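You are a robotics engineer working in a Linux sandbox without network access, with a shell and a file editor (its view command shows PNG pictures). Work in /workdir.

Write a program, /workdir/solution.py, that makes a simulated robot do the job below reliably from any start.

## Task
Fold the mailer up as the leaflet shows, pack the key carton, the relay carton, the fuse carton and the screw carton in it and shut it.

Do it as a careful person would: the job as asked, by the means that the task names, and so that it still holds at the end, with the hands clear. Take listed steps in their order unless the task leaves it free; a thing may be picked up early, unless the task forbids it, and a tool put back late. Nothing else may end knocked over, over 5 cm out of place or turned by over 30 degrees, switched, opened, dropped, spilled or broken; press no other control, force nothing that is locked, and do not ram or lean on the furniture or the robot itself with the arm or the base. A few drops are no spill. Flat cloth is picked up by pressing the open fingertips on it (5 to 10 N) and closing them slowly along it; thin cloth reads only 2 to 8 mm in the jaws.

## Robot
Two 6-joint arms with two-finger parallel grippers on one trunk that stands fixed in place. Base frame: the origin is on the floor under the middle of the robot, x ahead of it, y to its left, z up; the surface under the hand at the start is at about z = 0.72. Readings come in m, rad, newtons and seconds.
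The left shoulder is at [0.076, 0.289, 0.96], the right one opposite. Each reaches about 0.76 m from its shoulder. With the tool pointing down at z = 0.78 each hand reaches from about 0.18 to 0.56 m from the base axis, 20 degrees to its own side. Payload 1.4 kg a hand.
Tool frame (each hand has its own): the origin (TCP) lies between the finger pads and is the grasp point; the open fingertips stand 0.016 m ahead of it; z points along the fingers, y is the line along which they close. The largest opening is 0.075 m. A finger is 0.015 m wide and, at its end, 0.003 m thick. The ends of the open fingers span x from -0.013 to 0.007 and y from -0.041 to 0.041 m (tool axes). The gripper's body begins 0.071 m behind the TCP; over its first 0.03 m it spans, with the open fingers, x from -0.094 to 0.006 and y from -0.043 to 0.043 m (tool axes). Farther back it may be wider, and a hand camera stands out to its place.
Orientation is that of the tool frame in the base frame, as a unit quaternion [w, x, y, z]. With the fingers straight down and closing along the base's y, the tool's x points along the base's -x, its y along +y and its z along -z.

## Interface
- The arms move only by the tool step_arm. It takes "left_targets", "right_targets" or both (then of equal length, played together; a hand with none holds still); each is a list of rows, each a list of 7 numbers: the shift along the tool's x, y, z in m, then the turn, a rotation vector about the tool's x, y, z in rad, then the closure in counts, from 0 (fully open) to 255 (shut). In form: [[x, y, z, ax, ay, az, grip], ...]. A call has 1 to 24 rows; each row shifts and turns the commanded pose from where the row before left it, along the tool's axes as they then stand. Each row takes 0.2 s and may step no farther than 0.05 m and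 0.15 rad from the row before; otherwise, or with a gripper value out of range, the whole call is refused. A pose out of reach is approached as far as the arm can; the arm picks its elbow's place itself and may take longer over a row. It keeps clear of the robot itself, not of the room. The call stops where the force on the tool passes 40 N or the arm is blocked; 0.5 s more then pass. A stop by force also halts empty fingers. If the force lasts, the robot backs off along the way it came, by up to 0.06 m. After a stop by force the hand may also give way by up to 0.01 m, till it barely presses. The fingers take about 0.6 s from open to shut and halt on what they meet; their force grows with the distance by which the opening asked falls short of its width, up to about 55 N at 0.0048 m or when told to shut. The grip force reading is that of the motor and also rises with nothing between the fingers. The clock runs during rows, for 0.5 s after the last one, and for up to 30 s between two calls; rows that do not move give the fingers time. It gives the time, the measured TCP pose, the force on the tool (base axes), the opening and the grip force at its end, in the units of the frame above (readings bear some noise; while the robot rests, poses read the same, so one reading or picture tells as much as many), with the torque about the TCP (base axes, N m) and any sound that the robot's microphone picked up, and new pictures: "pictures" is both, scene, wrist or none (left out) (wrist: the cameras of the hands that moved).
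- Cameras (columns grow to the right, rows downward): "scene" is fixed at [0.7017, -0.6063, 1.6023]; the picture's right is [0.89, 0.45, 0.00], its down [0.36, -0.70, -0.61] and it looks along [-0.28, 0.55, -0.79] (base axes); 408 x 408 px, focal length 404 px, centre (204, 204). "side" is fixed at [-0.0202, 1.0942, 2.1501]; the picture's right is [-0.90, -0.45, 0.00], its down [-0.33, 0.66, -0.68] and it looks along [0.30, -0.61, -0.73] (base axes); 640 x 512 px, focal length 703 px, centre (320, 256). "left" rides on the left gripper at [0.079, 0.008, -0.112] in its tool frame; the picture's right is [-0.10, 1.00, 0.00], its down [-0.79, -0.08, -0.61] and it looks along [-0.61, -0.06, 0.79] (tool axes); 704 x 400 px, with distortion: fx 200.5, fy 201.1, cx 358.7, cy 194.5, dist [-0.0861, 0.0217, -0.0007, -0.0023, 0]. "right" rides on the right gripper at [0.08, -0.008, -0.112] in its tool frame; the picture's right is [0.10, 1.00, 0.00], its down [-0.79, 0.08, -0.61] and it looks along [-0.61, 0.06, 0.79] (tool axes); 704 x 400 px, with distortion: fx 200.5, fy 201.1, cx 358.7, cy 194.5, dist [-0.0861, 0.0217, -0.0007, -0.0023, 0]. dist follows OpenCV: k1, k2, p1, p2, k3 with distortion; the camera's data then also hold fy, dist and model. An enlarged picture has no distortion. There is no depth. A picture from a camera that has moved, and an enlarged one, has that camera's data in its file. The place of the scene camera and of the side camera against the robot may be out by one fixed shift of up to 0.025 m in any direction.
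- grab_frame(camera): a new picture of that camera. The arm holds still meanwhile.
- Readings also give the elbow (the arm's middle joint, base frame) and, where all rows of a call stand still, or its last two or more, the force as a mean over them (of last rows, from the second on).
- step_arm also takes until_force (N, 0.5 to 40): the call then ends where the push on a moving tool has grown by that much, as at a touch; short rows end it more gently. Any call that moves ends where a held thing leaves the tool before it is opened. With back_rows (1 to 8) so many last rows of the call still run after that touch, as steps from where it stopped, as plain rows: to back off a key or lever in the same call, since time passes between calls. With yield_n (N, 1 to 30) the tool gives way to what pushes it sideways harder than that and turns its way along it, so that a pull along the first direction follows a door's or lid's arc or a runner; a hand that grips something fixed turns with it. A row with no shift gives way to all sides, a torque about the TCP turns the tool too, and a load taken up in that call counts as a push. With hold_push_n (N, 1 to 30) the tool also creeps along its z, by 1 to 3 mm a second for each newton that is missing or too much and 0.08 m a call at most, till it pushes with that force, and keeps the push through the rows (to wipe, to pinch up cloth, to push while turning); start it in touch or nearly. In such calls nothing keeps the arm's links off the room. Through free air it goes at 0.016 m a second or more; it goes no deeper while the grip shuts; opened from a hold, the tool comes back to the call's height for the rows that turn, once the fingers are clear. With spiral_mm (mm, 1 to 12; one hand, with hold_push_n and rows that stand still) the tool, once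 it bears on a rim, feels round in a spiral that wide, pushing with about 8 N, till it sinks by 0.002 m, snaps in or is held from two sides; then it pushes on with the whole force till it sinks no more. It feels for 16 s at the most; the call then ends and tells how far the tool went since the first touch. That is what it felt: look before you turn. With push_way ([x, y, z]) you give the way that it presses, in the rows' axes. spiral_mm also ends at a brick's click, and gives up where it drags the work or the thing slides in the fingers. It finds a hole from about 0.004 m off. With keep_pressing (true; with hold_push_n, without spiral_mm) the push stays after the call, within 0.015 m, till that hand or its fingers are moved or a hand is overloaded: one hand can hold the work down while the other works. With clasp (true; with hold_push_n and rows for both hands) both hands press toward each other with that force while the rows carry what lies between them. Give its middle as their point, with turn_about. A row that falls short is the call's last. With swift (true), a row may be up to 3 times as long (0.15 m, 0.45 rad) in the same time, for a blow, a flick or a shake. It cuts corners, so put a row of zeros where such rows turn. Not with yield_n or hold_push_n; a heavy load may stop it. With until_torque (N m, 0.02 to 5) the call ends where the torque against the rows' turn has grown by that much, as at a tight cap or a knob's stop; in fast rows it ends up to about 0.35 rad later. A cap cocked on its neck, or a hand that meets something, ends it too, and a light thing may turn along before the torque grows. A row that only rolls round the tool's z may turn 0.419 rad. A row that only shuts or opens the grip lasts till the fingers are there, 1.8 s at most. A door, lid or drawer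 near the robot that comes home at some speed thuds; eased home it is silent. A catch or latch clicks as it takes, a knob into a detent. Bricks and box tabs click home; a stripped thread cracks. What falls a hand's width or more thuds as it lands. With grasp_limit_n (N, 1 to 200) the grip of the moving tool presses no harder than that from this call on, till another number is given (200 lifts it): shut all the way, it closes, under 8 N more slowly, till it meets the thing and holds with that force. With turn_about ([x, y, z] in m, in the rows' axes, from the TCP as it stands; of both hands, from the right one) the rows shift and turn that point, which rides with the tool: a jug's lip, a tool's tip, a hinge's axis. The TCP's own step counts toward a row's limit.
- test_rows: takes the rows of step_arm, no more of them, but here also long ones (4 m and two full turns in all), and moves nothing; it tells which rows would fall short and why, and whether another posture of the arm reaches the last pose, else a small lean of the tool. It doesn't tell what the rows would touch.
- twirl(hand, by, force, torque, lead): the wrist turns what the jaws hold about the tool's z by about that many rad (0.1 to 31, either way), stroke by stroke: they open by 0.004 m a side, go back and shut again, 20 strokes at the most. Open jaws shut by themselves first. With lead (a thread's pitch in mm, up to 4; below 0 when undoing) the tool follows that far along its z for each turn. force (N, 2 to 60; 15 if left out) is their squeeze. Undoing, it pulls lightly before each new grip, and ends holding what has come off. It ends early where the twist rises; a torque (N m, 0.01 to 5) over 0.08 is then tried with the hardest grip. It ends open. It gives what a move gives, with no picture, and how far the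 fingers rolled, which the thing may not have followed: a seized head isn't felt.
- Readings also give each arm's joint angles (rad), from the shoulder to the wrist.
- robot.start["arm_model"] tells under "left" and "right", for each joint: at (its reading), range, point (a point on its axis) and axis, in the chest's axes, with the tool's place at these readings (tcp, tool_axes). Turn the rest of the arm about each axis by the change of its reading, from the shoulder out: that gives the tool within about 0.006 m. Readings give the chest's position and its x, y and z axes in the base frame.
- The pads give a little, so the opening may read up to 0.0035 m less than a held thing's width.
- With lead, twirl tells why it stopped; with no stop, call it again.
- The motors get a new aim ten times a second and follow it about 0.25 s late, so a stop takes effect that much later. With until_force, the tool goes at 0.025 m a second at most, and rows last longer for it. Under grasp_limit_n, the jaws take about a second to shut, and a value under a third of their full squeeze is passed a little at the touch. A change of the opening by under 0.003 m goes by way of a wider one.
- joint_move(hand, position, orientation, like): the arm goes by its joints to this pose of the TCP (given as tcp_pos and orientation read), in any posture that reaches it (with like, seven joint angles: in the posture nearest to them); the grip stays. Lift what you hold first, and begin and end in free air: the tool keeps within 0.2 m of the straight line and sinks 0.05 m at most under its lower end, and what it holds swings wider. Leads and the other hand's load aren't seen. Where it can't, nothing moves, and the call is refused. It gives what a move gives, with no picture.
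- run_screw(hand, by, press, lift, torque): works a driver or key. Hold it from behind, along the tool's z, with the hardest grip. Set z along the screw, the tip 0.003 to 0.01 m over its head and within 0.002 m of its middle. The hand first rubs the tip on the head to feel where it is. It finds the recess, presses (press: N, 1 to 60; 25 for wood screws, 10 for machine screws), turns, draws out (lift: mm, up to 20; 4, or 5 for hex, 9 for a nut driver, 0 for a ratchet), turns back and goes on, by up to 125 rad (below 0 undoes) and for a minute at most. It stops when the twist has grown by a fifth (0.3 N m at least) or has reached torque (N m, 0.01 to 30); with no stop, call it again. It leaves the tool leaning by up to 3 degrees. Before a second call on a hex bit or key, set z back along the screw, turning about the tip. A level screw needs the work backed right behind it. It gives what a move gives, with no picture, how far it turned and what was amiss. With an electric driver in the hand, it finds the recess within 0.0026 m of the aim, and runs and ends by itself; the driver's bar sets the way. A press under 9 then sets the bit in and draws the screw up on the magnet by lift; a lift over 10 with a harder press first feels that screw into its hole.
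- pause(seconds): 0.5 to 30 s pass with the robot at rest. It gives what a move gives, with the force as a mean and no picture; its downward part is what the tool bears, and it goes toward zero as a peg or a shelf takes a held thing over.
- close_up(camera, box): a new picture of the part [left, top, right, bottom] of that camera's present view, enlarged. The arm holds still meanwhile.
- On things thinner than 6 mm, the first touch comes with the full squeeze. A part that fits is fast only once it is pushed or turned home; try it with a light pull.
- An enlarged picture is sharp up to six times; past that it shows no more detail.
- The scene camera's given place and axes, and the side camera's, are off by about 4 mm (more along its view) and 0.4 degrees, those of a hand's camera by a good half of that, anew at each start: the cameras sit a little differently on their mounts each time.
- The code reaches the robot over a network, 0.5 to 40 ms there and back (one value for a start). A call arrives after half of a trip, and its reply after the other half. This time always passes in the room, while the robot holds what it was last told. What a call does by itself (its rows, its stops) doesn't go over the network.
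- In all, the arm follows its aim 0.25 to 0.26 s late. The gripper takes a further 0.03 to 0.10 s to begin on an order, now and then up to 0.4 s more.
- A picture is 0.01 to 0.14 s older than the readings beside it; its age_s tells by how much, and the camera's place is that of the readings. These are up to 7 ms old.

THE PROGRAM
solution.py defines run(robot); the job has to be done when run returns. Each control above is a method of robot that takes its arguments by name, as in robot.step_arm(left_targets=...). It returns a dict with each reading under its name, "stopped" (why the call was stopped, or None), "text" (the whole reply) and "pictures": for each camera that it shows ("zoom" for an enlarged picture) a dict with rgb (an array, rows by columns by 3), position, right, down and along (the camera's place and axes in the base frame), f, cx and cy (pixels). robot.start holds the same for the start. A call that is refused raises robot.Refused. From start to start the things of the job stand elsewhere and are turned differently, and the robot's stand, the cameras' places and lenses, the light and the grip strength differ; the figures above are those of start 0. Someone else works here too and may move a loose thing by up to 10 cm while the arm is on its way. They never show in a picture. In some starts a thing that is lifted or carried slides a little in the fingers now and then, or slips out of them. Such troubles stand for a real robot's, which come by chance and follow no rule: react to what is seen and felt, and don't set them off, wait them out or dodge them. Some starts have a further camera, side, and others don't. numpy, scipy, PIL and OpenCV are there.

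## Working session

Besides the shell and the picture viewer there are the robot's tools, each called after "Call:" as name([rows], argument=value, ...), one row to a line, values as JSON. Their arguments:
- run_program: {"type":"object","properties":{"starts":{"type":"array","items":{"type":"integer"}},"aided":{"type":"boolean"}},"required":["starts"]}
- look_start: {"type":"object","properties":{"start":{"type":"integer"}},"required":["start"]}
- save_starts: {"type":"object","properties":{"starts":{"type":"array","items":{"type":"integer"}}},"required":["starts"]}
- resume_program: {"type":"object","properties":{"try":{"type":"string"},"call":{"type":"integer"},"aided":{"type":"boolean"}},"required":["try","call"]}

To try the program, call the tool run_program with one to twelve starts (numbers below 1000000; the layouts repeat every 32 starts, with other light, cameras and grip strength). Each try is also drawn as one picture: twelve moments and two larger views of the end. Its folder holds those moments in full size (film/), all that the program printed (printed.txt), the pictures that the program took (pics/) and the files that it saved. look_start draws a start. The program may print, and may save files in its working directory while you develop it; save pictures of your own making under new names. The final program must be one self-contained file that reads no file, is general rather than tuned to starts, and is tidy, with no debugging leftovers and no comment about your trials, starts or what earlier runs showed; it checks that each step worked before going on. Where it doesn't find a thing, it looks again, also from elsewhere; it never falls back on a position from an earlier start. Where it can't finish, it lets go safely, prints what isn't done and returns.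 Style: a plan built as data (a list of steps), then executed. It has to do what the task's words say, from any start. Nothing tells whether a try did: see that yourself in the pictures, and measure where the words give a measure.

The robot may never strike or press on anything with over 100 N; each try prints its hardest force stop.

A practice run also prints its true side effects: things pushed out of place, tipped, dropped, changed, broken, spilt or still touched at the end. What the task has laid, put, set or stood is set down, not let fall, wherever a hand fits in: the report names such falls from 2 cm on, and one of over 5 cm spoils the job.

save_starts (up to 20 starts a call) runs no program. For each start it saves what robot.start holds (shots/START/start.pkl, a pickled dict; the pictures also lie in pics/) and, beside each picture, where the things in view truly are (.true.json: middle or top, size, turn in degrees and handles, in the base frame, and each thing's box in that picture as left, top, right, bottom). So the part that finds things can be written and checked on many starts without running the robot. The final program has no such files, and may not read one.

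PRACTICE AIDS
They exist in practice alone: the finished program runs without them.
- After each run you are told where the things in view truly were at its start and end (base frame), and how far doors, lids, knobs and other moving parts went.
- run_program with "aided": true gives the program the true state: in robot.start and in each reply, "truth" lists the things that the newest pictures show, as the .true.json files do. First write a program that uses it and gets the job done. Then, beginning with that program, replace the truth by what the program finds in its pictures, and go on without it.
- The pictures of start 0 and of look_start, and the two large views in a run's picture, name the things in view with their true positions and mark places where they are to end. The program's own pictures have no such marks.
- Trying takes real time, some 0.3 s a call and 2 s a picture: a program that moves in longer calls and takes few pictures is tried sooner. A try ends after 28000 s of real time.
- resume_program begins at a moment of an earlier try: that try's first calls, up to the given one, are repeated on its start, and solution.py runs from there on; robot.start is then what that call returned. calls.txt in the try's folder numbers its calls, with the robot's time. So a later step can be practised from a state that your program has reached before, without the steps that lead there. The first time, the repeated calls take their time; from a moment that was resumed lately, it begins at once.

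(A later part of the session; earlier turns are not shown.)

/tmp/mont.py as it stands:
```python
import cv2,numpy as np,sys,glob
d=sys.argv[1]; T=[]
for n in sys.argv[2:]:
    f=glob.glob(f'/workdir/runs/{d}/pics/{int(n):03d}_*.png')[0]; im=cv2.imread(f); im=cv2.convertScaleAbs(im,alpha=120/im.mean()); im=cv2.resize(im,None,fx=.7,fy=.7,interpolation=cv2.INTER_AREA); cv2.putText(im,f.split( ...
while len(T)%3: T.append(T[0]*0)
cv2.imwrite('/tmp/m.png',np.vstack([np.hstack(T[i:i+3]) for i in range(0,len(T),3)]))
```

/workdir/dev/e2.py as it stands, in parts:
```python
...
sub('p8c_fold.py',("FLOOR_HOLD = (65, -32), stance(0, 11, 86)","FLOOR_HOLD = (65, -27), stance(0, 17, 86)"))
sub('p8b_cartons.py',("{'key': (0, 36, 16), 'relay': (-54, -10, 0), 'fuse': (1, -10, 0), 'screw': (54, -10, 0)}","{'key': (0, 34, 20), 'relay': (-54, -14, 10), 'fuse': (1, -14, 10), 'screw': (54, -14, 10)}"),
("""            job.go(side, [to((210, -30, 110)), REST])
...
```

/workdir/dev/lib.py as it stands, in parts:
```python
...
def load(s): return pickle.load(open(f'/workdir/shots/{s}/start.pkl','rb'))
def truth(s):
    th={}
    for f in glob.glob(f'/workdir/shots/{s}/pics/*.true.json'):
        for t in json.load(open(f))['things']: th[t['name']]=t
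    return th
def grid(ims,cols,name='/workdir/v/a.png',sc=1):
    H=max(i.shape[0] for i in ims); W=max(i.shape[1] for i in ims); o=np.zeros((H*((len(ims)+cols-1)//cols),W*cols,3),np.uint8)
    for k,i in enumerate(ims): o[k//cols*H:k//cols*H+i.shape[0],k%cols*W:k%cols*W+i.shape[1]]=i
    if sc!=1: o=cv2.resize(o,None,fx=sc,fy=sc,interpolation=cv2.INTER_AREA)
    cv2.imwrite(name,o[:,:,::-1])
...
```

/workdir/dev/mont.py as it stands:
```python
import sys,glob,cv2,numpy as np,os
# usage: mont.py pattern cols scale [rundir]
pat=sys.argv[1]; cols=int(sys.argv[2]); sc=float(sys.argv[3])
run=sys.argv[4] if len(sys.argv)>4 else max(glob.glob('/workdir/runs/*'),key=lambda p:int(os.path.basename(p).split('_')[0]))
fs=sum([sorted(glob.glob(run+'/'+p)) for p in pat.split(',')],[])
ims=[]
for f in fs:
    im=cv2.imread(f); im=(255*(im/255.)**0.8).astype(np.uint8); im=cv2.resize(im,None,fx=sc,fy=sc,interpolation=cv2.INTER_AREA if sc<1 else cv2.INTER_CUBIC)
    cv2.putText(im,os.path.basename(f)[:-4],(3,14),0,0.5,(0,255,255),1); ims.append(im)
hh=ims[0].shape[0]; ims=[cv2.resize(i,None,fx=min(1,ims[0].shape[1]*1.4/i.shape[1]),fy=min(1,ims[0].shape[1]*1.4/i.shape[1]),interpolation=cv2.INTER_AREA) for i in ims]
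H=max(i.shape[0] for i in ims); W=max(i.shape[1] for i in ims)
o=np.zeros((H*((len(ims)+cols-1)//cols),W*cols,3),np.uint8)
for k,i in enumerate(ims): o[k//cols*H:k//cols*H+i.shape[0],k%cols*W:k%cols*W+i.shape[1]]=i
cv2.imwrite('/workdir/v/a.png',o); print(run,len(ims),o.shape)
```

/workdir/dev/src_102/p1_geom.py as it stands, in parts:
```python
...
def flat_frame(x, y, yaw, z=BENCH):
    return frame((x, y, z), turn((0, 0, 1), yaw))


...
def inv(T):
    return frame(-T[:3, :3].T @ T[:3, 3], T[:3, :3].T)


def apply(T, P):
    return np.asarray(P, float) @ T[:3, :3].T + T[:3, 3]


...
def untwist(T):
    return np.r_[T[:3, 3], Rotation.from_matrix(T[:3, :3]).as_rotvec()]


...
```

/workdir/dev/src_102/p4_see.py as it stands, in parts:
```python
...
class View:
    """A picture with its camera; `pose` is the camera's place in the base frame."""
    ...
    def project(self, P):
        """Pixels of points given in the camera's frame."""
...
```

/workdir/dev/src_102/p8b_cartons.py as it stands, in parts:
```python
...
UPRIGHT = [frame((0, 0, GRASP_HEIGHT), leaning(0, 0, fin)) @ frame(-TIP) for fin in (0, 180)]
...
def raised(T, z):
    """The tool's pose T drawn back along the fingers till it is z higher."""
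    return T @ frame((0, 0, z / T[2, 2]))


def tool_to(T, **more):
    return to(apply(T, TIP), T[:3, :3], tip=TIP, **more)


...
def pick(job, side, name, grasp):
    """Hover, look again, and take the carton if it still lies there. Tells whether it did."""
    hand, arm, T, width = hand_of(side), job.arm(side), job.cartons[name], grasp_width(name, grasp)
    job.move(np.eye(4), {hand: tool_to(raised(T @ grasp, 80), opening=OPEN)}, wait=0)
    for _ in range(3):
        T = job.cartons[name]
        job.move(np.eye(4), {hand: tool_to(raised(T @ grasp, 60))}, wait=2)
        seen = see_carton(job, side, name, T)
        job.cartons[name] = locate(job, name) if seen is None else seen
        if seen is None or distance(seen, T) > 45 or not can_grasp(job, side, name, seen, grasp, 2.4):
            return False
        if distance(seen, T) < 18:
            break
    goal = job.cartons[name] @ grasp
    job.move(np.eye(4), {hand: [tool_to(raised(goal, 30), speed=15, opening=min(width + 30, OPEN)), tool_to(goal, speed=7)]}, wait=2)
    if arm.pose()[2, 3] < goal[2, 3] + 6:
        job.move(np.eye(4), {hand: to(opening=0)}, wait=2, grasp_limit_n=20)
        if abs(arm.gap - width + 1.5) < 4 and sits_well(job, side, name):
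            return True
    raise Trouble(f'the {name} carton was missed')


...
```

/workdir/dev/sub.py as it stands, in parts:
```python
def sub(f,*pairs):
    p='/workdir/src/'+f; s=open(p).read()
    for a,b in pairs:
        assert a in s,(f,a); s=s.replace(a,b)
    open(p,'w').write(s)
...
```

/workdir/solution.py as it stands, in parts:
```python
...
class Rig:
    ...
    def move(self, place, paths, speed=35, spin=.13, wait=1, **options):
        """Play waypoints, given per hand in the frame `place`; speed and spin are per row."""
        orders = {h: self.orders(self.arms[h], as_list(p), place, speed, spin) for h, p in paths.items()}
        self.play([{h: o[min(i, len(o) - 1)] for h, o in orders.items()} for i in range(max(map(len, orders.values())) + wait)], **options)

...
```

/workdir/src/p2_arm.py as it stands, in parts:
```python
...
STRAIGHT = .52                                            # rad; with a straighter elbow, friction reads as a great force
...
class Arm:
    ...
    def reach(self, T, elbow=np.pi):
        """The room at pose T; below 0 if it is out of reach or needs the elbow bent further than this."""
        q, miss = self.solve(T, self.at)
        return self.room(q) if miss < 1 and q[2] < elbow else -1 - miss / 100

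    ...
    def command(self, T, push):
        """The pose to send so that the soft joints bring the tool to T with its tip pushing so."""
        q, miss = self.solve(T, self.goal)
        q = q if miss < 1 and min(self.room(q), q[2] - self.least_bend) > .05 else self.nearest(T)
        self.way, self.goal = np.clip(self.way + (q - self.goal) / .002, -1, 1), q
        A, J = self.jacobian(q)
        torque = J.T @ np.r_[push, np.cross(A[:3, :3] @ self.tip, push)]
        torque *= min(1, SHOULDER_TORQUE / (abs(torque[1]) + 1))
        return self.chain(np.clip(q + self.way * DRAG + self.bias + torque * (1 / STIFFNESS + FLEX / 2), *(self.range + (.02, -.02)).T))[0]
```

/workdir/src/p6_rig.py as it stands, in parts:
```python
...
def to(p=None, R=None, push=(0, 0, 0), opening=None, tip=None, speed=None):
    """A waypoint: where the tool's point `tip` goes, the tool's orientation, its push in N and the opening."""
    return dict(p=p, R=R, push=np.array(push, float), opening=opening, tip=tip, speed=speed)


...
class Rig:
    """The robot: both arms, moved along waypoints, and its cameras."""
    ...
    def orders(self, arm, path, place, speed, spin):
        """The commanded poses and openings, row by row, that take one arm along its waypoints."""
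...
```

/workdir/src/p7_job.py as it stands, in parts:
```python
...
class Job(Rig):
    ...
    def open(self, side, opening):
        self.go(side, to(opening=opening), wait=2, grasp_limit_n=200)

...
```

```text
truly, parts that move: mailer right front ear turns from 90 (shut) to 0 (open) degrees: -0 at the start, -73.8 to 172 on the way, 89.5 at the end; mailer right wall top turns from 90 (shut) to 0 (open) degrees: 0 at the start, -0.7 to 99 on the way, 91.9 at the end; mailer right outer wall turns from 90 (shut) to 0 (open) degrees: 0 at the start, -1.1 to 90.4 on the way, 89.6 at the end; mailer right inner wall turns from 90 (shut) to 0 (open) degrees: 0 at the start, 0 to 111 on the way, 87.4 at the end; mailer left wall top turns from 90 (shut) to 0 (open) degrees: 0 at the start, -0.8 to 97.9 on the way, 93.1 at the end; mailer left outer wall turns from 90 (shut) to 0 (open) degrees: 0 at the start, -1.6 to 90.4 on the way, 89.6 at the end; mailer left inner wall turns from 90 (shut) to 0 (open) degrees: 0 at the start, 0 to 102 on the way, 86.3 at the end; mailer left front ear turns from 90 (shut) to 0 (open) degrees: -0 at the start, -73.8 to 172 on the way, 89.5 at the end
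The mailer is folded, packed and shut.

start 302: the program ran to its end; ended at 876 s after 482 calls; force stops 0; side effects: none; picture: runs/106_start302/film.png
truly, at the start (base frame, m): mailer middle [0.447, 0.011, 0.721], turned -122.0 degrees; key carton middle [0.45, 0.291, 0.728], turned -67.0 degrees; mailer inside top [0.45, 0.008, 0.723], turned -122.0 degrees; relay carton middle [0.344, 0.449, 0.73], turned -92.0 degrees; fuse carton middle [0.516, -0.3, 0.728], turned 78.0 degrees; screw carton middle [0.293, -0.396, 0.728], turned -24.0 degrees; mailer front wall middle [0.368, 0.06, 0.721], turned to 0.0 degrees (shut 90.0, open 0.0); mailer left front ear middle [0.437, 0.167, 0.721], turned to -0.0 degrees (shut 90.0, open 0.0); mailer right inner wall middle [0.337, -0.162, 0.721], turned to 0.0 degrees (shut 90.0, open 0.0); mailer right wall top middle [0.356, -0.133, 0.721], turned to 0.0 degrees (shut 90.0, open 0.0); mailer right front ear middle [0.301, -0.048, 0.721], turned to -0.0 degrees (shut 90.0, open 0.0); mailer right outer wall middle [0.374, -0.103, 0.721], turned to 0.0 degrees (shut 90.0, open 0.0); mailer left outer wall middle [0.519, 0.125, 0.721], turned to 0.0 degrees (shut 90.0, open 0.0); mailer right back ear middle [0.456, -0.146, 0.721], turned to 0.0 degrees (shut 90.0, open 0.0); mailer left wall top middle [0.538, 0.154, 0.721], turned to 0.0 degrees (shut 90.0, open 0.0); mailer left inner wall middle [0.556, 0.183, 0.721], turned to 0.0 degrees (shut 90.0, open 0.0)
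truly, at the end (base frame, m): mailer middle [0.398, 0.003, 0.721], turned -88.0 degrees; key carton middle [0.436, 0.007, 0.731], turned -85.0 degrees; mailer inside top [0.402, 0.003, 0.723], turned -88.0 degrees; relay carton middle [0.383, 0.046, 0.733], turned 92.0 degrees; fuse carton middle [0.387, -0.004, 0.731], turned -178.0 degrees; screw carton middle [0.39, -0.052, 0.731], turned -177.0 degrees; mailer left wall top middle [0.394, 0.103, 0.784], turned to 91.5 degrees (shut 90.0, open 0.0); mailer right wall top middle [0.401, -0.098, 0.784], turned to 92.5 degrees (shut 90.0, open 0.0); mailer left front ear middle [0.36, 0.102, 0.752], turned to 89.5 degrees (shut 90.0, open 0.0); mailer left outer wall middle [0.394, 0.106, 0.753], turned to 89.6 degrees (shut 90.0, open 0.0); mailer right front ear middle [0.367, -0.099, 0.752], turned to 89.5 degrees (shut 90.0, open 0.0); mailer right outer wall middle [0.401, -0.101, 0.753], turned to 89.6 degrees (shut 90.0, open 0.0); mailer left inner wall middle [0.394, 0.099, 0.753], turned to 87.9 degrees (shut 90.0, open 0.0); mailer right inner wall middle [0.401, -0.094, 0.753], turned to 86.9 degrees (shut 90.0, open 0.0); mailer right lid wing middle [0.401, -0.087, 0.759], turned to 95.1 degrees (shut 90.0, open 0.0); mailer left lid wing middle [0.395, 0.089, 0.759], turned to 103.3 degrees (shut 90.0, open 0.0)
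truly, parts that move: mailer front wall turns from 90 (shut) to 0 (open) degrees: 0 at the start, 0 to 159.5 on the way, 89.1 at the end; mailer left front ear turns from 90 (shut) to 0 (open) degrees: -0 at the start, -69.5 to 172 on the way, 89.5 at the end; mailer right inner wall turns from 90 (shut) to 0 (open) degrees: 0 at the start, -0.3 to 109.7 on the way, 86.9 at the end; mailer right wall top turns from 90 (shut) to 0 (open) degrees: 0 at the start, -0.7 to 99 on the way, 92.5 at the end; mailer right front ear turns from 90 (shut) to 0 (open) degrees: -0 at the start, -69.5 to 172 on the way, 89.5 at the end; mailer right outer wall turns from 90 (shut) to 0 (open) degrees: 0 at the start, -0.9 to 90.4 on the way, 89.6 at the end; mailer left outer wall turns from 90 (shut) to 0 (open) degrees: 0 at the start, -2.5 to 90.4 on the way, 89.6 at the end; mailer right back ear turns from 90 (shut) to 0 (open) degrees: 0 at the start, -70.9 to 172 on the way, 89.6 at the end
The mailer is folded, packed and shut.

start 307: the program ran to its end; ended at 795 s after 468 calls; force stops 0; side effects: none; picture: runs/106_start307/film.png
truly, at the start (base frame, m): mailer middle [0.339, -0.033, 0.721], turned -102.0 degrees; key carton middle [0.485, 0.213, 0.728], turned -36.0 degrees; mailer inside top [0.343, -0.034, 0.723], turned -102.0 degrees; relay carton middle [0.337, 0.259, 0.73], turned 22.0 degrees; fuse carton middle [0.282, -0.428, 0.728], turned -152.0 degrees; screw carton middle [0.415, -0.309, 0.728], turned 166.0 degrees; mailer front wall middle [0.248, -0.014, 0.721], turned to 0.0 degrees (shut 90.0, open 0.0); mailer left front ear middle [0.277, 0.111, 0.721], turned to -0.0 degrees (shut 90.0, open 0.0); mailer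 right inner wall middle [0.295, -0.233, 0.721], turned to 0.0 degrees (shut 90.0, open 0.0); mailer right wall top middle [0.302, -0.199, 0.721], turned to 0.0 degrees (shut 90.0, open 0.0); mailer right outer wall middle [0.31, -0.165, 0.721], turned to 0.0 degrees (shut 90.0, open 0.0); mailer left outer wall middle [0.368, 0.098, 0.721], turned to 0.0 degrees (shut 90.0, open 0.0); mailer right back ear middle [0.401, -0.178, 0.721], turned to 0.0 degrees (shut 90.0, open 0.0); mailer left wall top middle [0.376, 0.132, 0.721], turned to 0.0 degrees (shut 90.0, open 0.0); mailer right front ear middle [0.222, -0.138, 0.721], turned to -0.0 degrees (shut 90.0, open 0.0); mailer left inner wall middle [0.383, 0.166, 0.721], turned to 0.0 degrees (shut 90.0, open 0.0)
truly, at the end (base frame, m): mailer middle [0.372, 0.02, 0.721], turned -86.0 degrees; key carton middle [0.404, 0.026, 0.731], turned -88.0 degrees; mailer inside top [0.376, 0.021, 0.723], turned -86.0 degrees; relay carton middle [0.36, 0.064, 0.733], turned -86.0 degrees; fuse carton middle [0.302, -0.443, 0.728], turned -178.0 degrees; screw carton middle [0.48, -0.351, 0.728], turned 94.0 degrees; mailer right wall top middle [0.379, -0.08, 0.784], turned to 93.5 degrees (shut 90.0, open 0.0); mailer left wall top middle [0.366, 0.12, 0.784], turned to 92.8 degrees (shut 90.0, open 0.0); mailer right lid wing middle [0.451, -0.09, 0.845], turned to -1.2 degrees (shut 90.0, open 0.0); mailer left lid wing middle [0.435, 0.14, 0.845], turned to 0.1 degrees (shut 90.0, open 0.0); mailer right outer wall middle [0.379, -0.083, 0.753], turned to 89.6 degrees (shut 90.0, open 0.0); mailer left outer wall middle [0.365, 0.124, 0.753], turned to 89.6 degrees (shut 90.0, open 0.0); mailer left front ear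 middle [0.332, 0.118, 0.752], turned to 89.5 degrees (shut 90.0, open 0.0); mailer right inner wall middle [0.379, -0.076, 0.753], turned to 85.9 degrees (shut 90.0, open 0.0); mailer left inner wall middle [0.366, 0.117, 0.753], turned to 86.6 degrees (shut 90.0, open 0.0); mailer right back ear middle [0.415, -0.077, 0.753], turned to 89.5 degrees (shut 90.0, open 0.0)
truly, parts that move: mailer front wall turns from 90 (shut) to 0 (open) degrees: 0 at the start, 0 to 160.4 on the way, 90.2 at the end; mailer left front ear turns from 90 (shut) to 0 (open) degrees: -0 at the start, -74 to 172 on the way, 89.5 at the end; mailer right inner wall turns from 90 (shut) to 0 (open) degrees: 0 at the start, 0 to 107.6 on the way, 85.9 at the end; mailer right wall top turns from 90 (shut) to 0 (open) degrees: 0 at the start, -0.7 to 99.2 on the way, 93.5 at the end; mailer right outer wall turns from 90 (shut) to 0 (open) degrees: 0 at the start, -1.1 to 90.4 on the way, 89.6 at the end; mailer left outer wall turns from 90 (shut) to 0 (open) degrees: 0 at the start, -3.2 to 90.4 on the way, 89.6 at the end; mailer right back ear turns from 90 (shut) to 0 (open) degrees: 0 at the start, -64.8 to 172 on the way, 89.5 at the end; mailer left wall top turns from 90 (shut) to 0 (open) degrees: 0 at the start, -0.9 to 99 on the way, 92.8 at the end
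Could not clear the way of the key carton: the key carton was missed
Could not fold the front wall up: the edge slipped from the fingers
Could not pack the fuse carton: the fuse carton was missed
Could not pack the fuse carton: the fuse carton was missed
Could not pack the fuse carton: the fuse carton was missed
Could not pack the fuse carton: the fuse carton was missed
Could not pack the fuse carton: the fuse carton was missed
Not done: pack the fuse carton; pack the screw carton; fold the right wing; fold the left wing and the tuck flap; swing the lid down; press the lid shut

start 309: the program ran to its end; ended at 897 s after 493 calls; force stops 0; side effects: none; picture: runs/106_start309/film.png
truly, at the start (base frame, m): mailer middle [0.422, -0.002, 0.722], turned -82.0 degrees; key carton middle [0.5, 0.276, 0.728], turned 86.0 degrees; mailer inside top [0.425, -0.001, 0.723], turned -82.0 degrees; relay carton middle [0.599, 0.249, 0.73], turned 66.0 degrees; fuse carton middle [0.357, -0.466, 0.728], turned -148.0 degrees; screw carton middle [0.562, -0.324, 0.728], turned 14.0 degrees; mailer right front ear middle [0.349, -0.141, 0.722], turned to 0.0 degrees (shut 90.0, open 0.0); mailer left front ear middle [0.313, 0.111, 0.722], turned to -0.0 degrees (shut 90.0, open 0.0); mailer left outer wall middle [0.402, 0.132, 0.722], turned to 0.0 degrees (shut 90.0, open 0.0); mailer right inner wall middle [0.451, -0.204, 0.722], turned to 0.0 degrees (shut 90.0, open 0.0); mailer right wall top middle [0.446, -0.17, 0.722], turned to 0.0 degrees (shut 90.0, open 0.0); mailer front wall middle [0.33, -0.015, 0.722], turned to 0.0 degrees (shut 90.0, open 0.0); mailer right outer wall middle [0.441, -0.135, 0.722], turned to 0.0 degrees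 (shut 90.0, open 0.0); mailer left wall top middle [0.397, 0.166, 0.722], turned to 0.0 degrees (shut 90.0, open 0.0); mailer left inner wall middle [0.392, 0.2, 0.722], turned to 0.0 degrees (shut 90.0, open 0.0); mailer left back ear middle [0.494, 0.137, 0.721], turned to 0.0 degrees (shut 90.0, open 0.0)
truly, at the end (base frame, m): mailer middle [0.371, -0.002, 0.721], turned -89.0 degrees; key carton middle [0.412, 0.004, 0.731], turned -85.0 degrees; mailer inside top [0.375, -0.002, 0.723], turned -89.0 degrees; relay carton middle [0.359, 0.044, 0.733], turned -90.0 degrees; fuse carton middle [0.361, -0.014, 0.731], turned 2.0 degrees; screw carton middle [0.363, -0.049, 0.731], turned -178.0 degrees; mailer right wall top middle [0.373, -0.102, 0.784], turned to 91.6 degrees (shut 90.0, open 0.0); mailer left wall top middle [0.369, 0.098, 0.784], turned to 91.0 degrees (shut 90.0, open 0.0); mailer right front ear middle [0.339, -0.103, 0.752], turned to 89.5 degrees (shut 90.0, open 0.0); mailer right outer wall middle [0.373, -0.105, 0.753], turned to 89.6 degrees (shut 90.0, open 0.0); mailer left outer wall middle [0.369, 0.102, 0.753], turned to 89.6 degrees (shut 90.0, open 0.0); mailer left front ear middle [0.335, 0.098, 0.752], turned to 89.5 degrees (shut 90.0, open 0.0); mailer right inner wall middle [0.373, -0.098, 0.753], turned to 87.8 degrees (shut 90.0, open 0.0); mailer left inner wall middle [0.369, 0.095, 0.753], turned to 88.4 degrees (shut 90.0, open 0.0); mailer right lid wing middle [0.374, -0.092, 0.759], turned to 94.4 degrees (shut 90.0, open 0.0); mailer left lid wing middle [0.37, 0.085, 0.759], turned to 103.3 degrees (shut 90.0, open 0.0)
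truly, parts that move: mailer right front ear turns from 90 (shut) to 0 (open) degrees: 0 at the start, -75.8 to 172 on the way, 89.5 at the end; mailer left front ear turns from 90 (shut) to 0 (open) degrees: -0 at the start, -75.8 to 171.9 on the way, 89.5 at the end; mailer left outer wall turns from 90 (shut) to 0 (open) degrees: 0 at the start, -0.7 to 90.4 on the way, 89.6 at the end; mailer right inner wall turns from 90 (shut) to 0 (open) degrees: 0 at the start, -0.3 to 110.4 on the way, 87.8 at the end; mailer right wall top turns from 90 (shut) to 0 (open) degrees: 0 at the start, -0.8 to 99.1 on the way, 91.6 at the end; mailer front wall turns from 90 (shut) to 0 (open) degrees: 0 at the start, 0 to 160.7 on the way, 89.1 at the end; mailer right outer wall turns from 90 (shut) to 0 (open) degrees: 0 at the start, -1.2 to 90.7 on the way, 89.6 at the end; mailer left wall top turns from 90 (shut) to 0 (open) degrees: 0 at the start, -0.9 to 98 on the way, 91 at the end
Could not clear the way of the key carton: the key carton was missed
The mailer is folded, packed and shut.

start 315: the program ran to its end; ended at 896 s after 506 calls; force stops 0; side effects: none; picture: runs/106_start315/film.png
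truly, at the start (base frame, m): mailer middle [0.419, -0.052, 0.721], turned -100.0 degrees; key carton middle [0.485, 0.297, 0.728], turned 101.0 degrees; mailer inside top [0.423, -0.053, 0.723], turned -100.0 degrees; relay carton middle [0.398, 0.259, 0.73], turned 90.0 degrees; fuse carton middle [0.338, -0.397, 0.728], turned -48.0 degrees; screw carton middle [0.555, -0.352, 0.728], turned -123.0 degrees; mailer right outer wall middle [0.395, -0.185, 0.721], turned to 0.0 degrees (shut 90.0, open 0.0); mailer right front ear middle [0.306, -0.161, 0.721], turned to -0.0 degrees (shut 90.0, open 0.0); mailer right wall top middle [0.389, -0.219, 0.721], turned to 0.0 degrees (shut 90.0, open 0.0); mailer right inner wall middle [0.383, -0.253, 0.721], turned to 0.0 degrees (shut 90.0, open 0.0); mailer left front ear middle [0.351, 0.089, 0.721], turned to -0.0 degrees (shut 90.0, open 0.0); mailer front wall middle [0.327, -0.036, 0.721], turned to 0.0 degrees (shut 90.0, open 0.0); mailer right back ear middle [0.487, -0.194, 0.721], turned to 0.0 degrees (shut 90.0, open 0.0); mailer left outer wall middle [0.442, 0.081, 0.721], turned to 0.0 degrees (shut 90.0, open 0.0); mailer left wall top middle [0.449, 0.115, 0.721], turned to 0.0 degrees (shut 90.0, open 0.0); mailer back wall middle [0.511, -0.068, 0.721], turned to -0.0 degrees (shut 90.0, open 0.0)
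truly, at the end (base frame, m): mailer middle [0.382, -0.01, 0.721], turned -91.0 degrees; key carton middle [0.421, -0.009, 0.731], turned 91.0 degrees; mailer inside top [0.386, -0.01, 0.723], turned -91.0 degrees; relay carton middle [0.372, 0.034, 0.733], turned 89.0 degrees; fuse carton middle [0.373, -0.02, 0.731], turned -2.0 degrees; screw carton middle [0.372, -0.065, 0.731], turned -4.0 degrees; mailer right wall top middle [0.38, -0.11, 0.784], turned to 92.3 degrees (shut 90.0, open 0.0); mailer left wall top middle [0.383, 0.09, 0.784], turned to 92.3 degrees (shut 90.0, open 0.0); mailer left front ear middle [0.349, 0.091, 0.752], turned to 89.5 degrees (shut 90.0, open 0.0); mailer right outer wall middle [0.38, -0.114, 0.753], turned to 89.6 degrees (shut 90.0, open 0.0); mailer right front ear middle [0.346, -0.11, 0.752], turned to 89.5 degrees (shut 90.0, open 0.0); mailer left outer wall middle [0.384, 0.094, 0.753], turned to 89.6 degrees (shut 90.0, open 0.0); mailer right inner wall middle [0.38, -0.106, 0.753], turned to 87.0 degrees (shut 90.0, open 0.0); mailer left inner wall middle [0.383, 0.086, 0.753], turned to 87.1 degrees (shut 90.0, open 0.0); mailer right lid wing middle [0.381, -0.1, 0.759], turned to 95.0 degrees (shut 90.0, open 0.0); mailer left lid wing middle [0.383, 0.077, 0.759], turned to 103.3 degrees (shut 90.0, open 0.0)
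truly, parts that move: mailer right outer wall turns from 90 (shut) to 0 (open) degrees: 0 at the start, -1 to 90.4 on the way, 89.6 at the end; mailer right front ear turns from 90 (shut) to 0 (open) degrees: -0 at the start, -76.7 to 172 on the way, 89.5 at the end; mailer right wall top turns from 90 (shut) to 0 (open) degrees: 0 at the start, -0.7 to 99.5 on the way, 92.3 at the end; mailer right inner wall turns from 90 (shut) to 0 (open) degrees: 0 at the start, -0.2 to 110.4 on the way, 87 at the end; mailer left front ear turns from 90 (shut) to 0 (open) degrees: -0 at the start, -76.7 to 171.9 on the way, 89.5 at the end; mailer front wall turns from 90 (shut) to 0 (open) degrees: 0 at the start, 0 to 161 on the way, 89.1 at the end; mailer right back ear turns from 90 (shut) to 0 (open) degrees: 0 at the start, -72.7 to 172 on the way, 89.6 at the end; mailer left outer wall turns from 90 (shut) to 0 (open) degrees: 0 at the start, -0.5 to 90.4 on the way, 89.6 at the end
Could not fold the right side wall up and lock it: the right outer panel stands at 50 degrees
The mailer is folded, packed and shut.

start 318: the program ran to its end; ended at 1423 s after 821 calls; force stops 1, the hardest at 40 N; side effects: none; picture: runs/106_start318/film.png
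truly, at the start (base frame, m): mailer middle [0.455, -0.141, 0.721], turned 12.0 degrees; key carton middle [0.44, 0.34, 0.728], turned 25.0 degrees; mailer inside top [0.454, -0.137, 0.723], turned 12.0 degrees; relay carton middle [0.248, 0.287, 0.73], turned -4.0 degrees; fuse carton middle [0.397, -0.369, 0.728], turned -143.0 degrees; screw carton middle [0.254, -0.314, 0.728], turned -155.0 degrees; mailer left front ear middle [0.348, -0.256, 0.721], turned to -0.0 degrees (shut 90.0, open 0.0); mailer left outer wall middle [0.322, -0.168, 0.721], turned to 0.0 degrees (shut 90.0, open 0.0); mailer left wall top middle [0.288, -0.175, 0.721], turned to 0.0 degrees (shut 90.0, open 0.0); mailer front wall middle [0.473, -0.232, 0.721], turned to 0.0 degrees (shut 90.0, open 0.0); mailer left inner wall middle [0.255, -0.182, 0.721], turned to 0.0 degrees (shut 90.0, open 0.0); mailer left lid wing middle [0.304, 0.017, 0.721], turned to 0.0 degrees (shut 90.0, open 0.0); mailer left back ear middle [0.311, -0.077, 0.721], turned to 0.0 degrees (shut 90.0, open 0.0); mailer tuck flap middle [0.4, 0.126, 0.721], turned to -0.0 degrees (shut 90.0, open 0.0); mailer back wall middle [0.436, -0.05, 0.721], turned to -0.0 degrees (shut 90.0, open 0.0); mailer lid middle [0.417, 0.04, 0.721], turned to -0.0 degrees (shut 90.0, open 0.0)
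truly, at the end (base frame, m): mailer middle [0.39, -0.003, 0.721], turned -87.0 degrees; key carton middle [0.428, 0.001, 0.731], turned -84.0 degrees; mailer inside top [0.394, -0.003, 0.723], turned -87.0 degrees; relay carton middle [0.376, 0.041, 0.733], turned -87.0 degrees; fuse carton middle [0.383, -0.015, 0.731], turned 4.0 degrees; screw carton middle [0.384, -0.052, 0.731], turned 4.0 degrees; mailer left wall top middle [0.385, 0.097, 0.784], turned to 90.4 degrees (shut 90.0, open 0.0); mailer right wall top middle [0.395, -0.103, 0.784], turned to 92.8 degrees (shut 90.0, open 0.0); mailer left outer wall middle [0.385, 0.1, 0.753], turned to 89.6 degrees (shut 90.0, open 0.0); mailer right front ear middle [0.361, -0.105, 0.752], turned to 89.5 degrees (shut 90.0, open 0.0); mailer left front ear middle [0.351, 0.095, 0.752], turned to 89.5 degrees (shut 90.0, open 0.0); mailer right outer wall middle [0.395, -0.107, 0.753], turned to 89.6 degrees (shut 90.0, open 0.0); mailer left inner wall middle [0.385, 0.093, 0.753], turned to 88.9 degrees (shut 90.0, open 0.0); mailer right inner wall middle [0.395, -0.1, 0.753], turned to 86.5 degrees (shut 90.0, open 0.0); mailer left lid wing middle [0.386, 0.083, 0.759], turned to 103.3 degrees (shut 90.0, open 0.0); mailer right lid wing middle [0.395, -0.093, 0.759], turned to 95.1 degrees (shut 90.0, open 0.0)
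truly, parts that move: mailer left front ear turns from 90 (shut) to 0 (open) degrees: -0 at the start, -71.9 to 172 on the way, 89.5 at the end; mailer left outer wall turns from 90 (shut) to 0 (open) degrees: 0 at the start, -1.2 to 90.4 on the way, 89.6 at the end; mailer left wall top turns from 90 (shut) to 0 (open) degrees: 0 at the start, -0.8 to 98.5 on the way, 90.4 at the end; mailer front wall turns from 90 (shut) to 0 (open) degrees: 0 at the start, -0.3 to 159.8 on the way, 89.7 at the end; mailer left inner wall turns from 90 (shut) to 0 (open) degrees: 0 at the start, -0.3 to 110 on the way, 88.9 at the end; mailer left lid wing turns from 90 (shut) to 0 (open) degrees: 0 at the start, -0.1 to 172 on the way, 103.3 at the end; mailer left back ear turns from 90 (shut) to 0 (open) degrees: 0 at the start, -33.1 to 167.6 on the way, 89.8 at the end; mailer tuck flap turns from 90 (shut) to 0 (open) degrees: -0 at the start, -1.1 to 115.2 on the way, 87.9 at the end
Could not slide the blank to the working place: stopped in row 6 (right hand): the force on the tool passed its limit at 40 N (the readings are from after the stop); the commanded pose is now the measured one
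Could not clear the way of the fuse carton: stopped in row 3 (right hand): the held thing left the tool; the commanded pose is now the measured one
The mailer is folded, packed and shut.

start 312: the program ran to its end; ended at 882 s after 498 calls; force stops 0; side effects: none; picture: runs/106_start312/film.png
truly, at the start (base frame, m): mailer middle [0.31, 0.035, 0.721], turned -117.0 degrees; key carton middle [0.337, 0.386, 0.728], turned -5.0 degrees; mailer inside top [0.313, 0.033, 0.723], turned -117.0 degrees; relay carton middle [0.296, 0.287, 0.73], turned 67.0 degrees; fuse carton middle [0.255, -0.37, 0.728], turned 136.0 degrees; screw carton middle [0.275, -0.276, 0.728], turned -2.0 degrees; mailer left outer wall middle [0.371, 0.155, 0.721], turned to 0.0 degrees (shut 90.0, open 0.0); mailer left wall top middle [0.387, 0.186, 0.721], turned to 0.0 degrees (shut 90.0, open 0.0); mailer left inner wall middle [0.403, 0.217, 0.721], turned to 0.0 degrees (shut 90.0, open 0.0); mailer left front ear middle [0.286, 0.19, 0.721], turned to -0.0 degrees (shut 90.0, open 0.0); mailer left back ear middle [0.45, 0.106, 0.721], turned to 0.0 degrees (shut 90.0, open 0.0); mailer right back ear middle [0.333, -0.12, 0.721], turned to 0.0 degrees (shut 90.0, open 0.0); mailer front wall middle [0.227, 0.077, 0.721], turned to 0.0 degrees (shut 90.0, open 0.0); mailer right outer wall middle [0.248, -0.085, 0.721], turned to 0.0 degrees (shut 90.0, open 0.0); mailer right wall top middle [0.232, -0.116, 0.721], turned to 0.0 degrees (shut 90.0, open 0.0); mailer back wall middle [0.393, -0.008, 0.721], turned to -0.0 degrees (shut 90.0, open 0.0)
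truly, at the end (base frame, m): mailer middle [0.384, -0.006, 0.721], turned -92.0 degrees; key carton middle [0.425, -0.004, 0.731], turned -88.0 degrees; mailer inside top [0.388, -0.006, 0.723], turned -92.0 degrees; relay carton middle [0.376, 0.037, 0.733], turned -93.0 degrees; screw carton middle [0.373, -0.061, 0.731], turned -2.0 degrees; mailer left wall top middle [0.388, 0.094, 0.784], turned to 92.3 degrees (shut 90.0, open 0.0); mailer right wall top middle [0.38, -0.106, 0.784], turned to 92.7 degrees (shut 90.0, open 0.0); mailer left front ear middle [0.354, 0.095, 0.752], turned to 89.5 degrees (shut 90.0, open 0.0); mailer left outer wall middle [0.388, 0.097, 0.753], turned to 89.6 degrees (shut 90.0, open 0.0); mailer right outer wall middle [0.38, -0.109, 0.753], turned to 89.6 degrees (shut 90.0, open 0.0); mailer left inner wall middle [0.388, 0.09, 0.753], turned to 87.1 degrees (shut 90.0, open 0.0); mailer right inner wall middle [0.38, -0.102, 0.753], turned to 86.7 degrees (shut 90.0, open 0.0); mailer right lid wing middle [0.381, -0.096, 0.759], turned to 95.1 degrees (shut 90.0, open 0.0); mailer left lid wing middle [0.388, 0.081, 0.759], turned to 103.2 degrees (shut 90.0, open 0.0); mailer right back ear middle [0.413, -0.107, 0.751], turned to 89.6 degrees (shut 90.0, open 0.0); mailer left back ear middle [0.421, 0.093, 0.751], turned to 89.6 degrees (shut 90.0, open 0.0)
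truly, parts that move: mailer left outer wall turns from 90 (shut) to 0 (open) degrees: 0 at the start, -4 to 90.7 on the way, 89.6 at the end; mailer left wall top turns from 90 (shut) to 0 (open) degrees: 0 at the start, -0.9 to 98 on the way, 92.3 at the end; mailer left inner wall turns from 90 (shut) to 0 (open) degrees: 0 at the start, 0 to 111 on the way, 87.1 at the end; mailer left front ear turns from 90 (shut) to 0 (open) degrees: -0 at the start, -71.1 to 172 on the way, 89.5 at the end; mailer left back ear turns from 90 (shut) to 0 (open) degrees: 0 at the start, -42.5 to 168.7 on the way, 89.6 at the end; mailer right back ear turns from 90 (shut) to 0 (open) degrees: 0 at the start, -71.9 to 172 on the way, 89.6 at the end; mailer front wall turns from 90 (shut) to 0 (open) degrees: 0 at the start, 0 to 159.7 on the way, 89.1 at the end; mailer right outer wall turns from 90 (shut) to 0 (open) degrees: 0 at the start, -1.1 to 90.5 on the way, 89.6 at the end
Could not clear the way of the relay carton: stopped in row 3 (left hand): the held thing left the tool; the commanded pose is now the measured one
The mailer is folded, packed and shut.
```

```bash
cd /workdir; awk '$1>345{printf "%s:%s:%s ", $1,$2,substr($4,1,1)}' runs/106_start307/calls.txt | cut -c1-1500; echo; python3 - <<'E'
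import glob,json,numpy as np
o=[]
for f in sorted(glob.glob('/workdir/runs/106_start307/pics/*right.json')):
    j=json.load(open(f)); n=int(f.split('/')[-1][:3])
    if n>375 and j['position'][1]<-.25 and j['position'][2]<.925: o.append(n); print(n,np.round(np.array(j['position'])*1e3),np.round(j['along'],2),np.round(j['right'],2))
import os; os.system('python3 /tmp/mont.py 106_start307 '+' '.join(map(str,o[:6])))
E
```

```text
346:630.5:g 347:632.4:s 348:633.5:s 349:633.5:g 350:636.0:s 351:638.7:s 352:638.7:g 353:640.5:s 354:644.1:s 355:644.1:g 356:647.1:s 357:647.1:g 358:650.1:s 359:651.4:s 360:653.5:s 361:653.6:g 362:655.4:s 363:658.7:s 364:658.7:g 365:658.7:g 366:660.7:s 367:660.7:g 368:660.7:g 369:663.3:s 370:666.0:s 371:667.1:s 372:667.1:g 373:669.8:s 374:672.5:s 375:672.5:g 376:673.7:s 377:675.4:s 378:675.4:g 379:677.6:s 380:679.0:s 381:680.9:s 382:680.9:g 383:684.7:s 384:684.7:g 385:684.7:g 386:688.7:s 387:689.8:s 388:689.8:g 389:692.2:s 390:693.3:s 391:694.3:p 392:695.2:s 393:696.6:s 394:698.7:s 395:700.0:s 396:703.8:s 397:703.8:g 398:703.8:g 399:705.5:s 400:705.5:g 401:705.5:g 402:709.2:s 403:710.3:s 404:710.3:g 405:713.0:s 406:714.2:s 407:715.2:p 408:716.1:s 409:717.4:s 410:719.6:s 411:720.9:s 412:724.6:s 413:724.6:g 414:724.7:g 415:726.3:s 416:726.3:g 417:726.4:g 418:730.1:s 419:731.2:s 420:731.2:g 421:733.6:s 422:735.0:s 423:736.0:p 424:737.0:s 425:738.3:s 426:740.4:s 427:741.7:s 428:745.5:s 429:745.5:g 430:745.5:g 431:747.2:s 432:747.2:g 433:747.2:g 434:751.0:s 435:752.1:s 436:752.1:g 437:754.7:s 438:756.0:s 439:757.0:p 440:758.0:s 441:759.3:s 442:761.4:s 443:762.7:s 444:766.5:s 445:766.5:g 446:766.5:g 447:768.2:s 448:768.2:g 449:768.2:g 450:771.9:s 451:773.0:s 452:773.0:g 453:775.4:s 454:776.6:s 455:777.6:p 456:778.5:s 457:779.8:s 458:781.9:s 459:783.3:s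 460:787.0:s 461:787.0:g 462:787.0:g 463:788.2:p 464:789.1:s 465:790.2:s 466:792.4:s 467:793.3:s 468:794.8:s 

419 [ 240. -412.  916.] [ 0.31 -0.39 -0.87] [0.84 0.54 0.06]
422 [ 236. -402.  857.] [ 0.31 -0.38 -0.87] [0.84 0.54 0.06]
425 [ 284. -415.  890.] [ 0.14 -0.46 -0.88] [0.99 0.15 0.08]
436 [ 285. -385.  907.] [ 0.15 -0.63 -0.76] [0.99 0.15 0.06]
452 [ 283. -385.  906.] [ 0.15 -0.63 -0.76] [0.99 0.16 0.07]
469 [ 280. -386.  906.] [ 0.15 -0.63 -0.76] [0.99 0.15 0.06]
485 [ 280. -387.  907.] [ 0.15 -0.63 -0.76] [0.99 0.15 0.06]
502 [ 280. -385.  907.] [ 0.13 -0.64 -0.76] [0.99 0.13 0.06]
```

View /tmp/m.png

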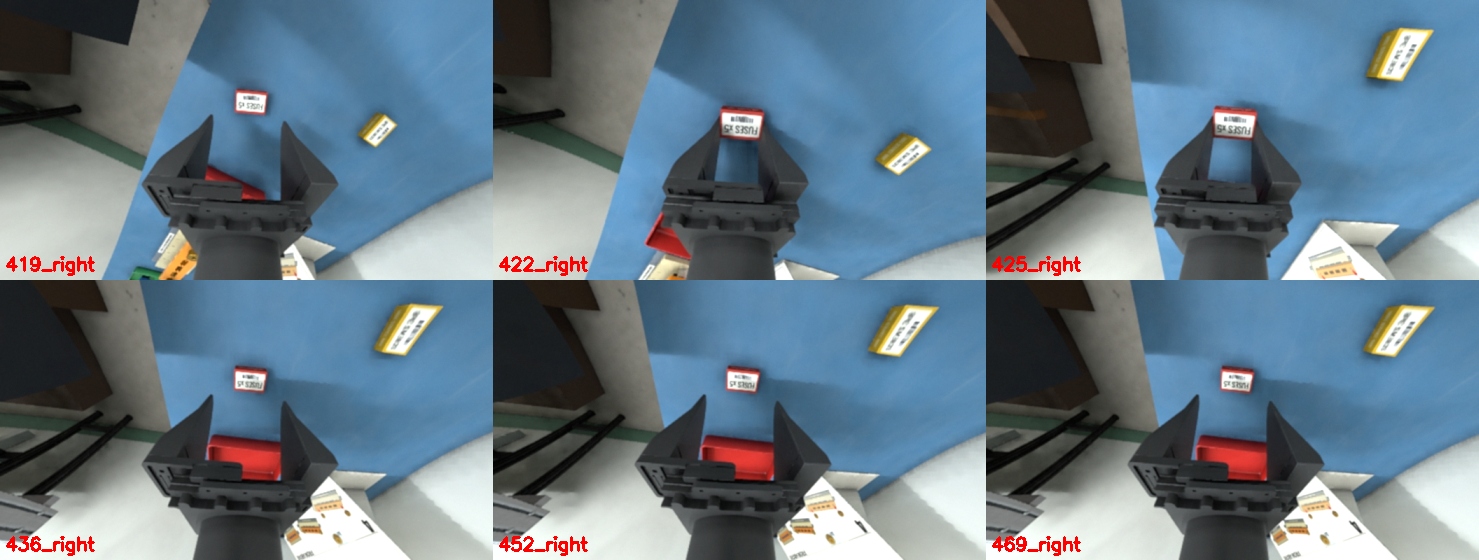

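```bash
cd /workdir/dev; cat > /tmp/r1.py <<'E'
import sys; sys.path.insert(0,'/workdir/dev')
from lib import *
from PIL import Image
print([(k,t['centre'],t.get('size')) for k,t in truth(19).items() if 'mailer' not in k and 'carton' not in k])
ims=[]
for n in (436,430,429,428,426,427):
    for f in glob.glob(f'/workdir/runs/106_start307/pics/{n}_right.png'): ims.append(np.array(Image.open(f).convert('RGB'))); print(n)
st=load(19)
for k in ('side','scene'):
    if k in st['pictures']:
        v=View(st['pictures'][k]); u=v.project(apply(inv(v.pose),(300,-520,740))).astype(int); print(k,u)
        c=v.rgb[max(u[1]-60,0):u[1]+60,max(u[0]-100,0):u[0]+100]
        if c.size: ims.append(cv2.resize(c,None,fx=3.3,fy=3.3,interpolation=cv2.INTER_CUBIC))
for f in sorted(glob.glob('/workdir/runs/106_start307/film/*.png'))[-2:]: ims.append(np.array(Image.open(f).convert('RGB'))); print(f)
grid(ims,3,'/tmp/m.png',.75)
E
python3 /tmp/r1.py
```

```text
[]
436
429
side [419 184]
scene [360 109]
/workdir/runs/106_start307/film/10_689s.png
/workdir/runs/106_start307/film/11_795s.png
```

View /tmp/m.png

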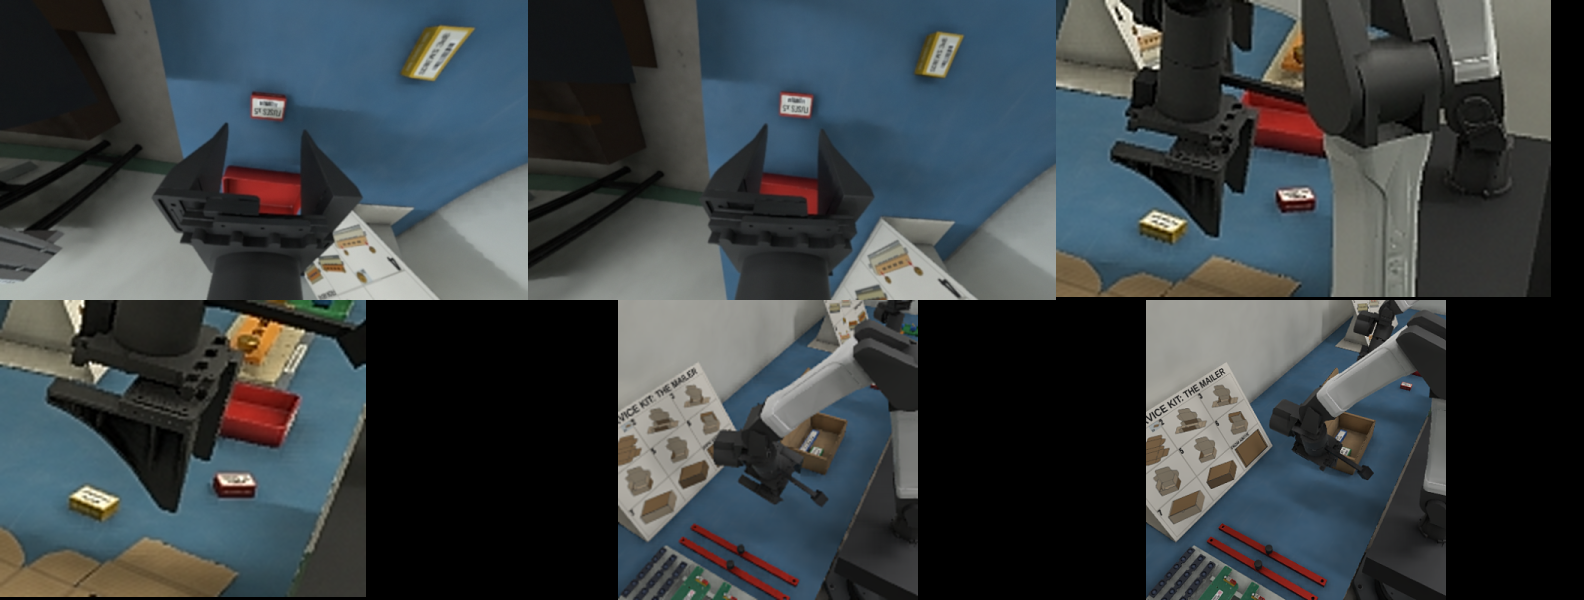

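```bash
cd /workdir/dev; cat > /tmp/j1.py <<'E'
import sys; sys.path.insert(0,'/workdir/dev')
from lib import *
import lib,__main__
for k,v in vars(lib).items():
    if isinstance(v,type): setattr(__main__,k,v)
fs=[sorted(glob.glob(d+'/s*.st'))[0] for d in sorted(glob.glob('/workdir/runs/09[69]_*')+glob.glob('/workdir/runs/103_*')) if glob.glob(d+'/s*.st')]
o=[]
for f in fs:
    S=pickle.load(open(f,'rb')); a=S['arms']['right']; a.least_bend=STRAIGHT; r=Rig.__new__(Rig); m=[]
    for T in (flat_frame(300,-455,-88),flat_frame(420,-350,-60),flat_frame(350,-400,-120)):
        G=T@UPRIGHT[0]
        if a.reach(G)<.1: G=T@UPRIGHT[1]
        A=r.orders(a,[tool_to(raised(G,60)),tool_to(G,speed=7)],np.eye(4),35,.13)[-1][0]; B=r.orders(a,[to(opening=0)],np.eye(4),35,.13)[0][0]
        v=untwist(inv(A)@B); m.append(f'{np.linalg.norm(v[:3]):.3f}/{np.linalg.norm(v[3:])*1e3:.2f}')
    o.append(' '.join(m))
print(' | '.join(o))
E
python3 /tmp/j1.py; cd ..; for d in runs/10[0126]_start*; do awk -v d=${d##*/} '{t[NR]=$2;k[NR]=substr($4,1,1)} END{for(i=4;i<=NR;i++) if(k[i]=="p"&&k[i-1]=="s"&&k[i-2]=="s"&&k[i-3]=="g") printf "%s#%d:%.1f,%.1f ", d,i,t[i-2]-t[i-3],t[i-1]-t[i-2]}' $d/calls.txt; done
```

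```text
0.023/0.06 0.015/0.04 0.024/0.06 | 0.011/0.04 0.013/0.05 0.011/0.04 | 0.003/0.01 0.005/0.02 0.003/0.01 | 0.005/0.02 0.005/0.02 0.005/0.02 | 0.029/0.07 0.020/0.05 0.031/0.07 | 0.017/0.06 0.016/0.06 0.017/0.06 | 0.006/0.02 0.002/0.01 0.007/0.02 | 0.014/0.05 0.020/0.06 0.014/0.05 | 0.001/0.00 0.002/0.01 0.001/0.00 | 0.046/0.11 0.034/0.09 0.048/0.12 | 0.006/0.02 0.006/0.02 0.006/0.02 | 0.022/0.05 0.014/0.04 0.023/0.06 | 0.004/0.01 0.004/0.01 0.004/0.01 | 0.009/0.02 0.005/0.01 0.010/0.02 | 0.018/0.06 0.018/0.06 0.018/0.06 | 0.002/0.01 0.005/0.02 0.002/0.01 | 0.010/0.03 0.010/0.04 0.010/0.03 | 0.024/0.07 0.015/0.05 0.023/0.07
100_start234#56:2.7,4.9 100_start237#285:2.8,3.3 102_start267#292:2.8,4.1 102_start280#331:2.6,5.0 102_start286#189:5.5,2.2 102_start286#202:5.5,2.2 106_start289#35:1.3,3.5 106_start307#391:2.4,1.1 106_start307#407:2.7,1.2 106_start307#423:2.4,1.4 106_start307#439:2.6,1.3 106_start307#455:2.4,1.2 106_start318#195:1.4,0.9 
```

```bash
cd /workdir/dev; cp -r ../src src_106; python3 - <<'E'
from sub import *
sub('p2_arm.py',
('''        self.way, self.goal = np.clip(''','''        q = q if np.abs(q - self.goal).max() > 5e-4 else self.goal      # a row that only grips must not move at all
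        self.way, self.goal = np.clip('''))
sub('p8b_cartons.py',('job.move(np.eye(4), {hand: to(opening=0)}, wait=2, grasp_limit_n=20)','job.move(np.eye(4), {hand: to(opening=0)}, wait=8, grasp_limit_n=20)'))
E
python3 /tmp/j1.py | tr '|' '\n' | sort | uniq -c; python3 dry2.py 32 "[19,30]"; cd ..; python3 dev/build.py; cp solution.py dev/final_107.py; diff dev/final_106.py solution.py
```

```text
      1  0.000/0.00 0.000/0.00 0.000/0.00
     16  0.000/0.00 0.000/0.00 0.000/0.00 
      1 0.000/0.00 0.000/0.00 0.000/0.00 
19 edge178 st[395,-70] k[500,300] r[340,320] s[480,-360] t=829 cpu5
30 edge162 st[395,-80] f[400,-460] s[300,-400] t=907 cpu6
219a220
>         q = q if np.abs(q - self.goal).max() > 5e-4 else self.goal      # a row that only grips must not move at all
1267c1268
<         job.move(np.eye(4), {hand: to(opening=0)}, wait=2, grasp_limit_n=20)
---
>         job.move(np.eye(4), {hand: to(opening=0)}, wait=8, grasp_limit_n=20)
```

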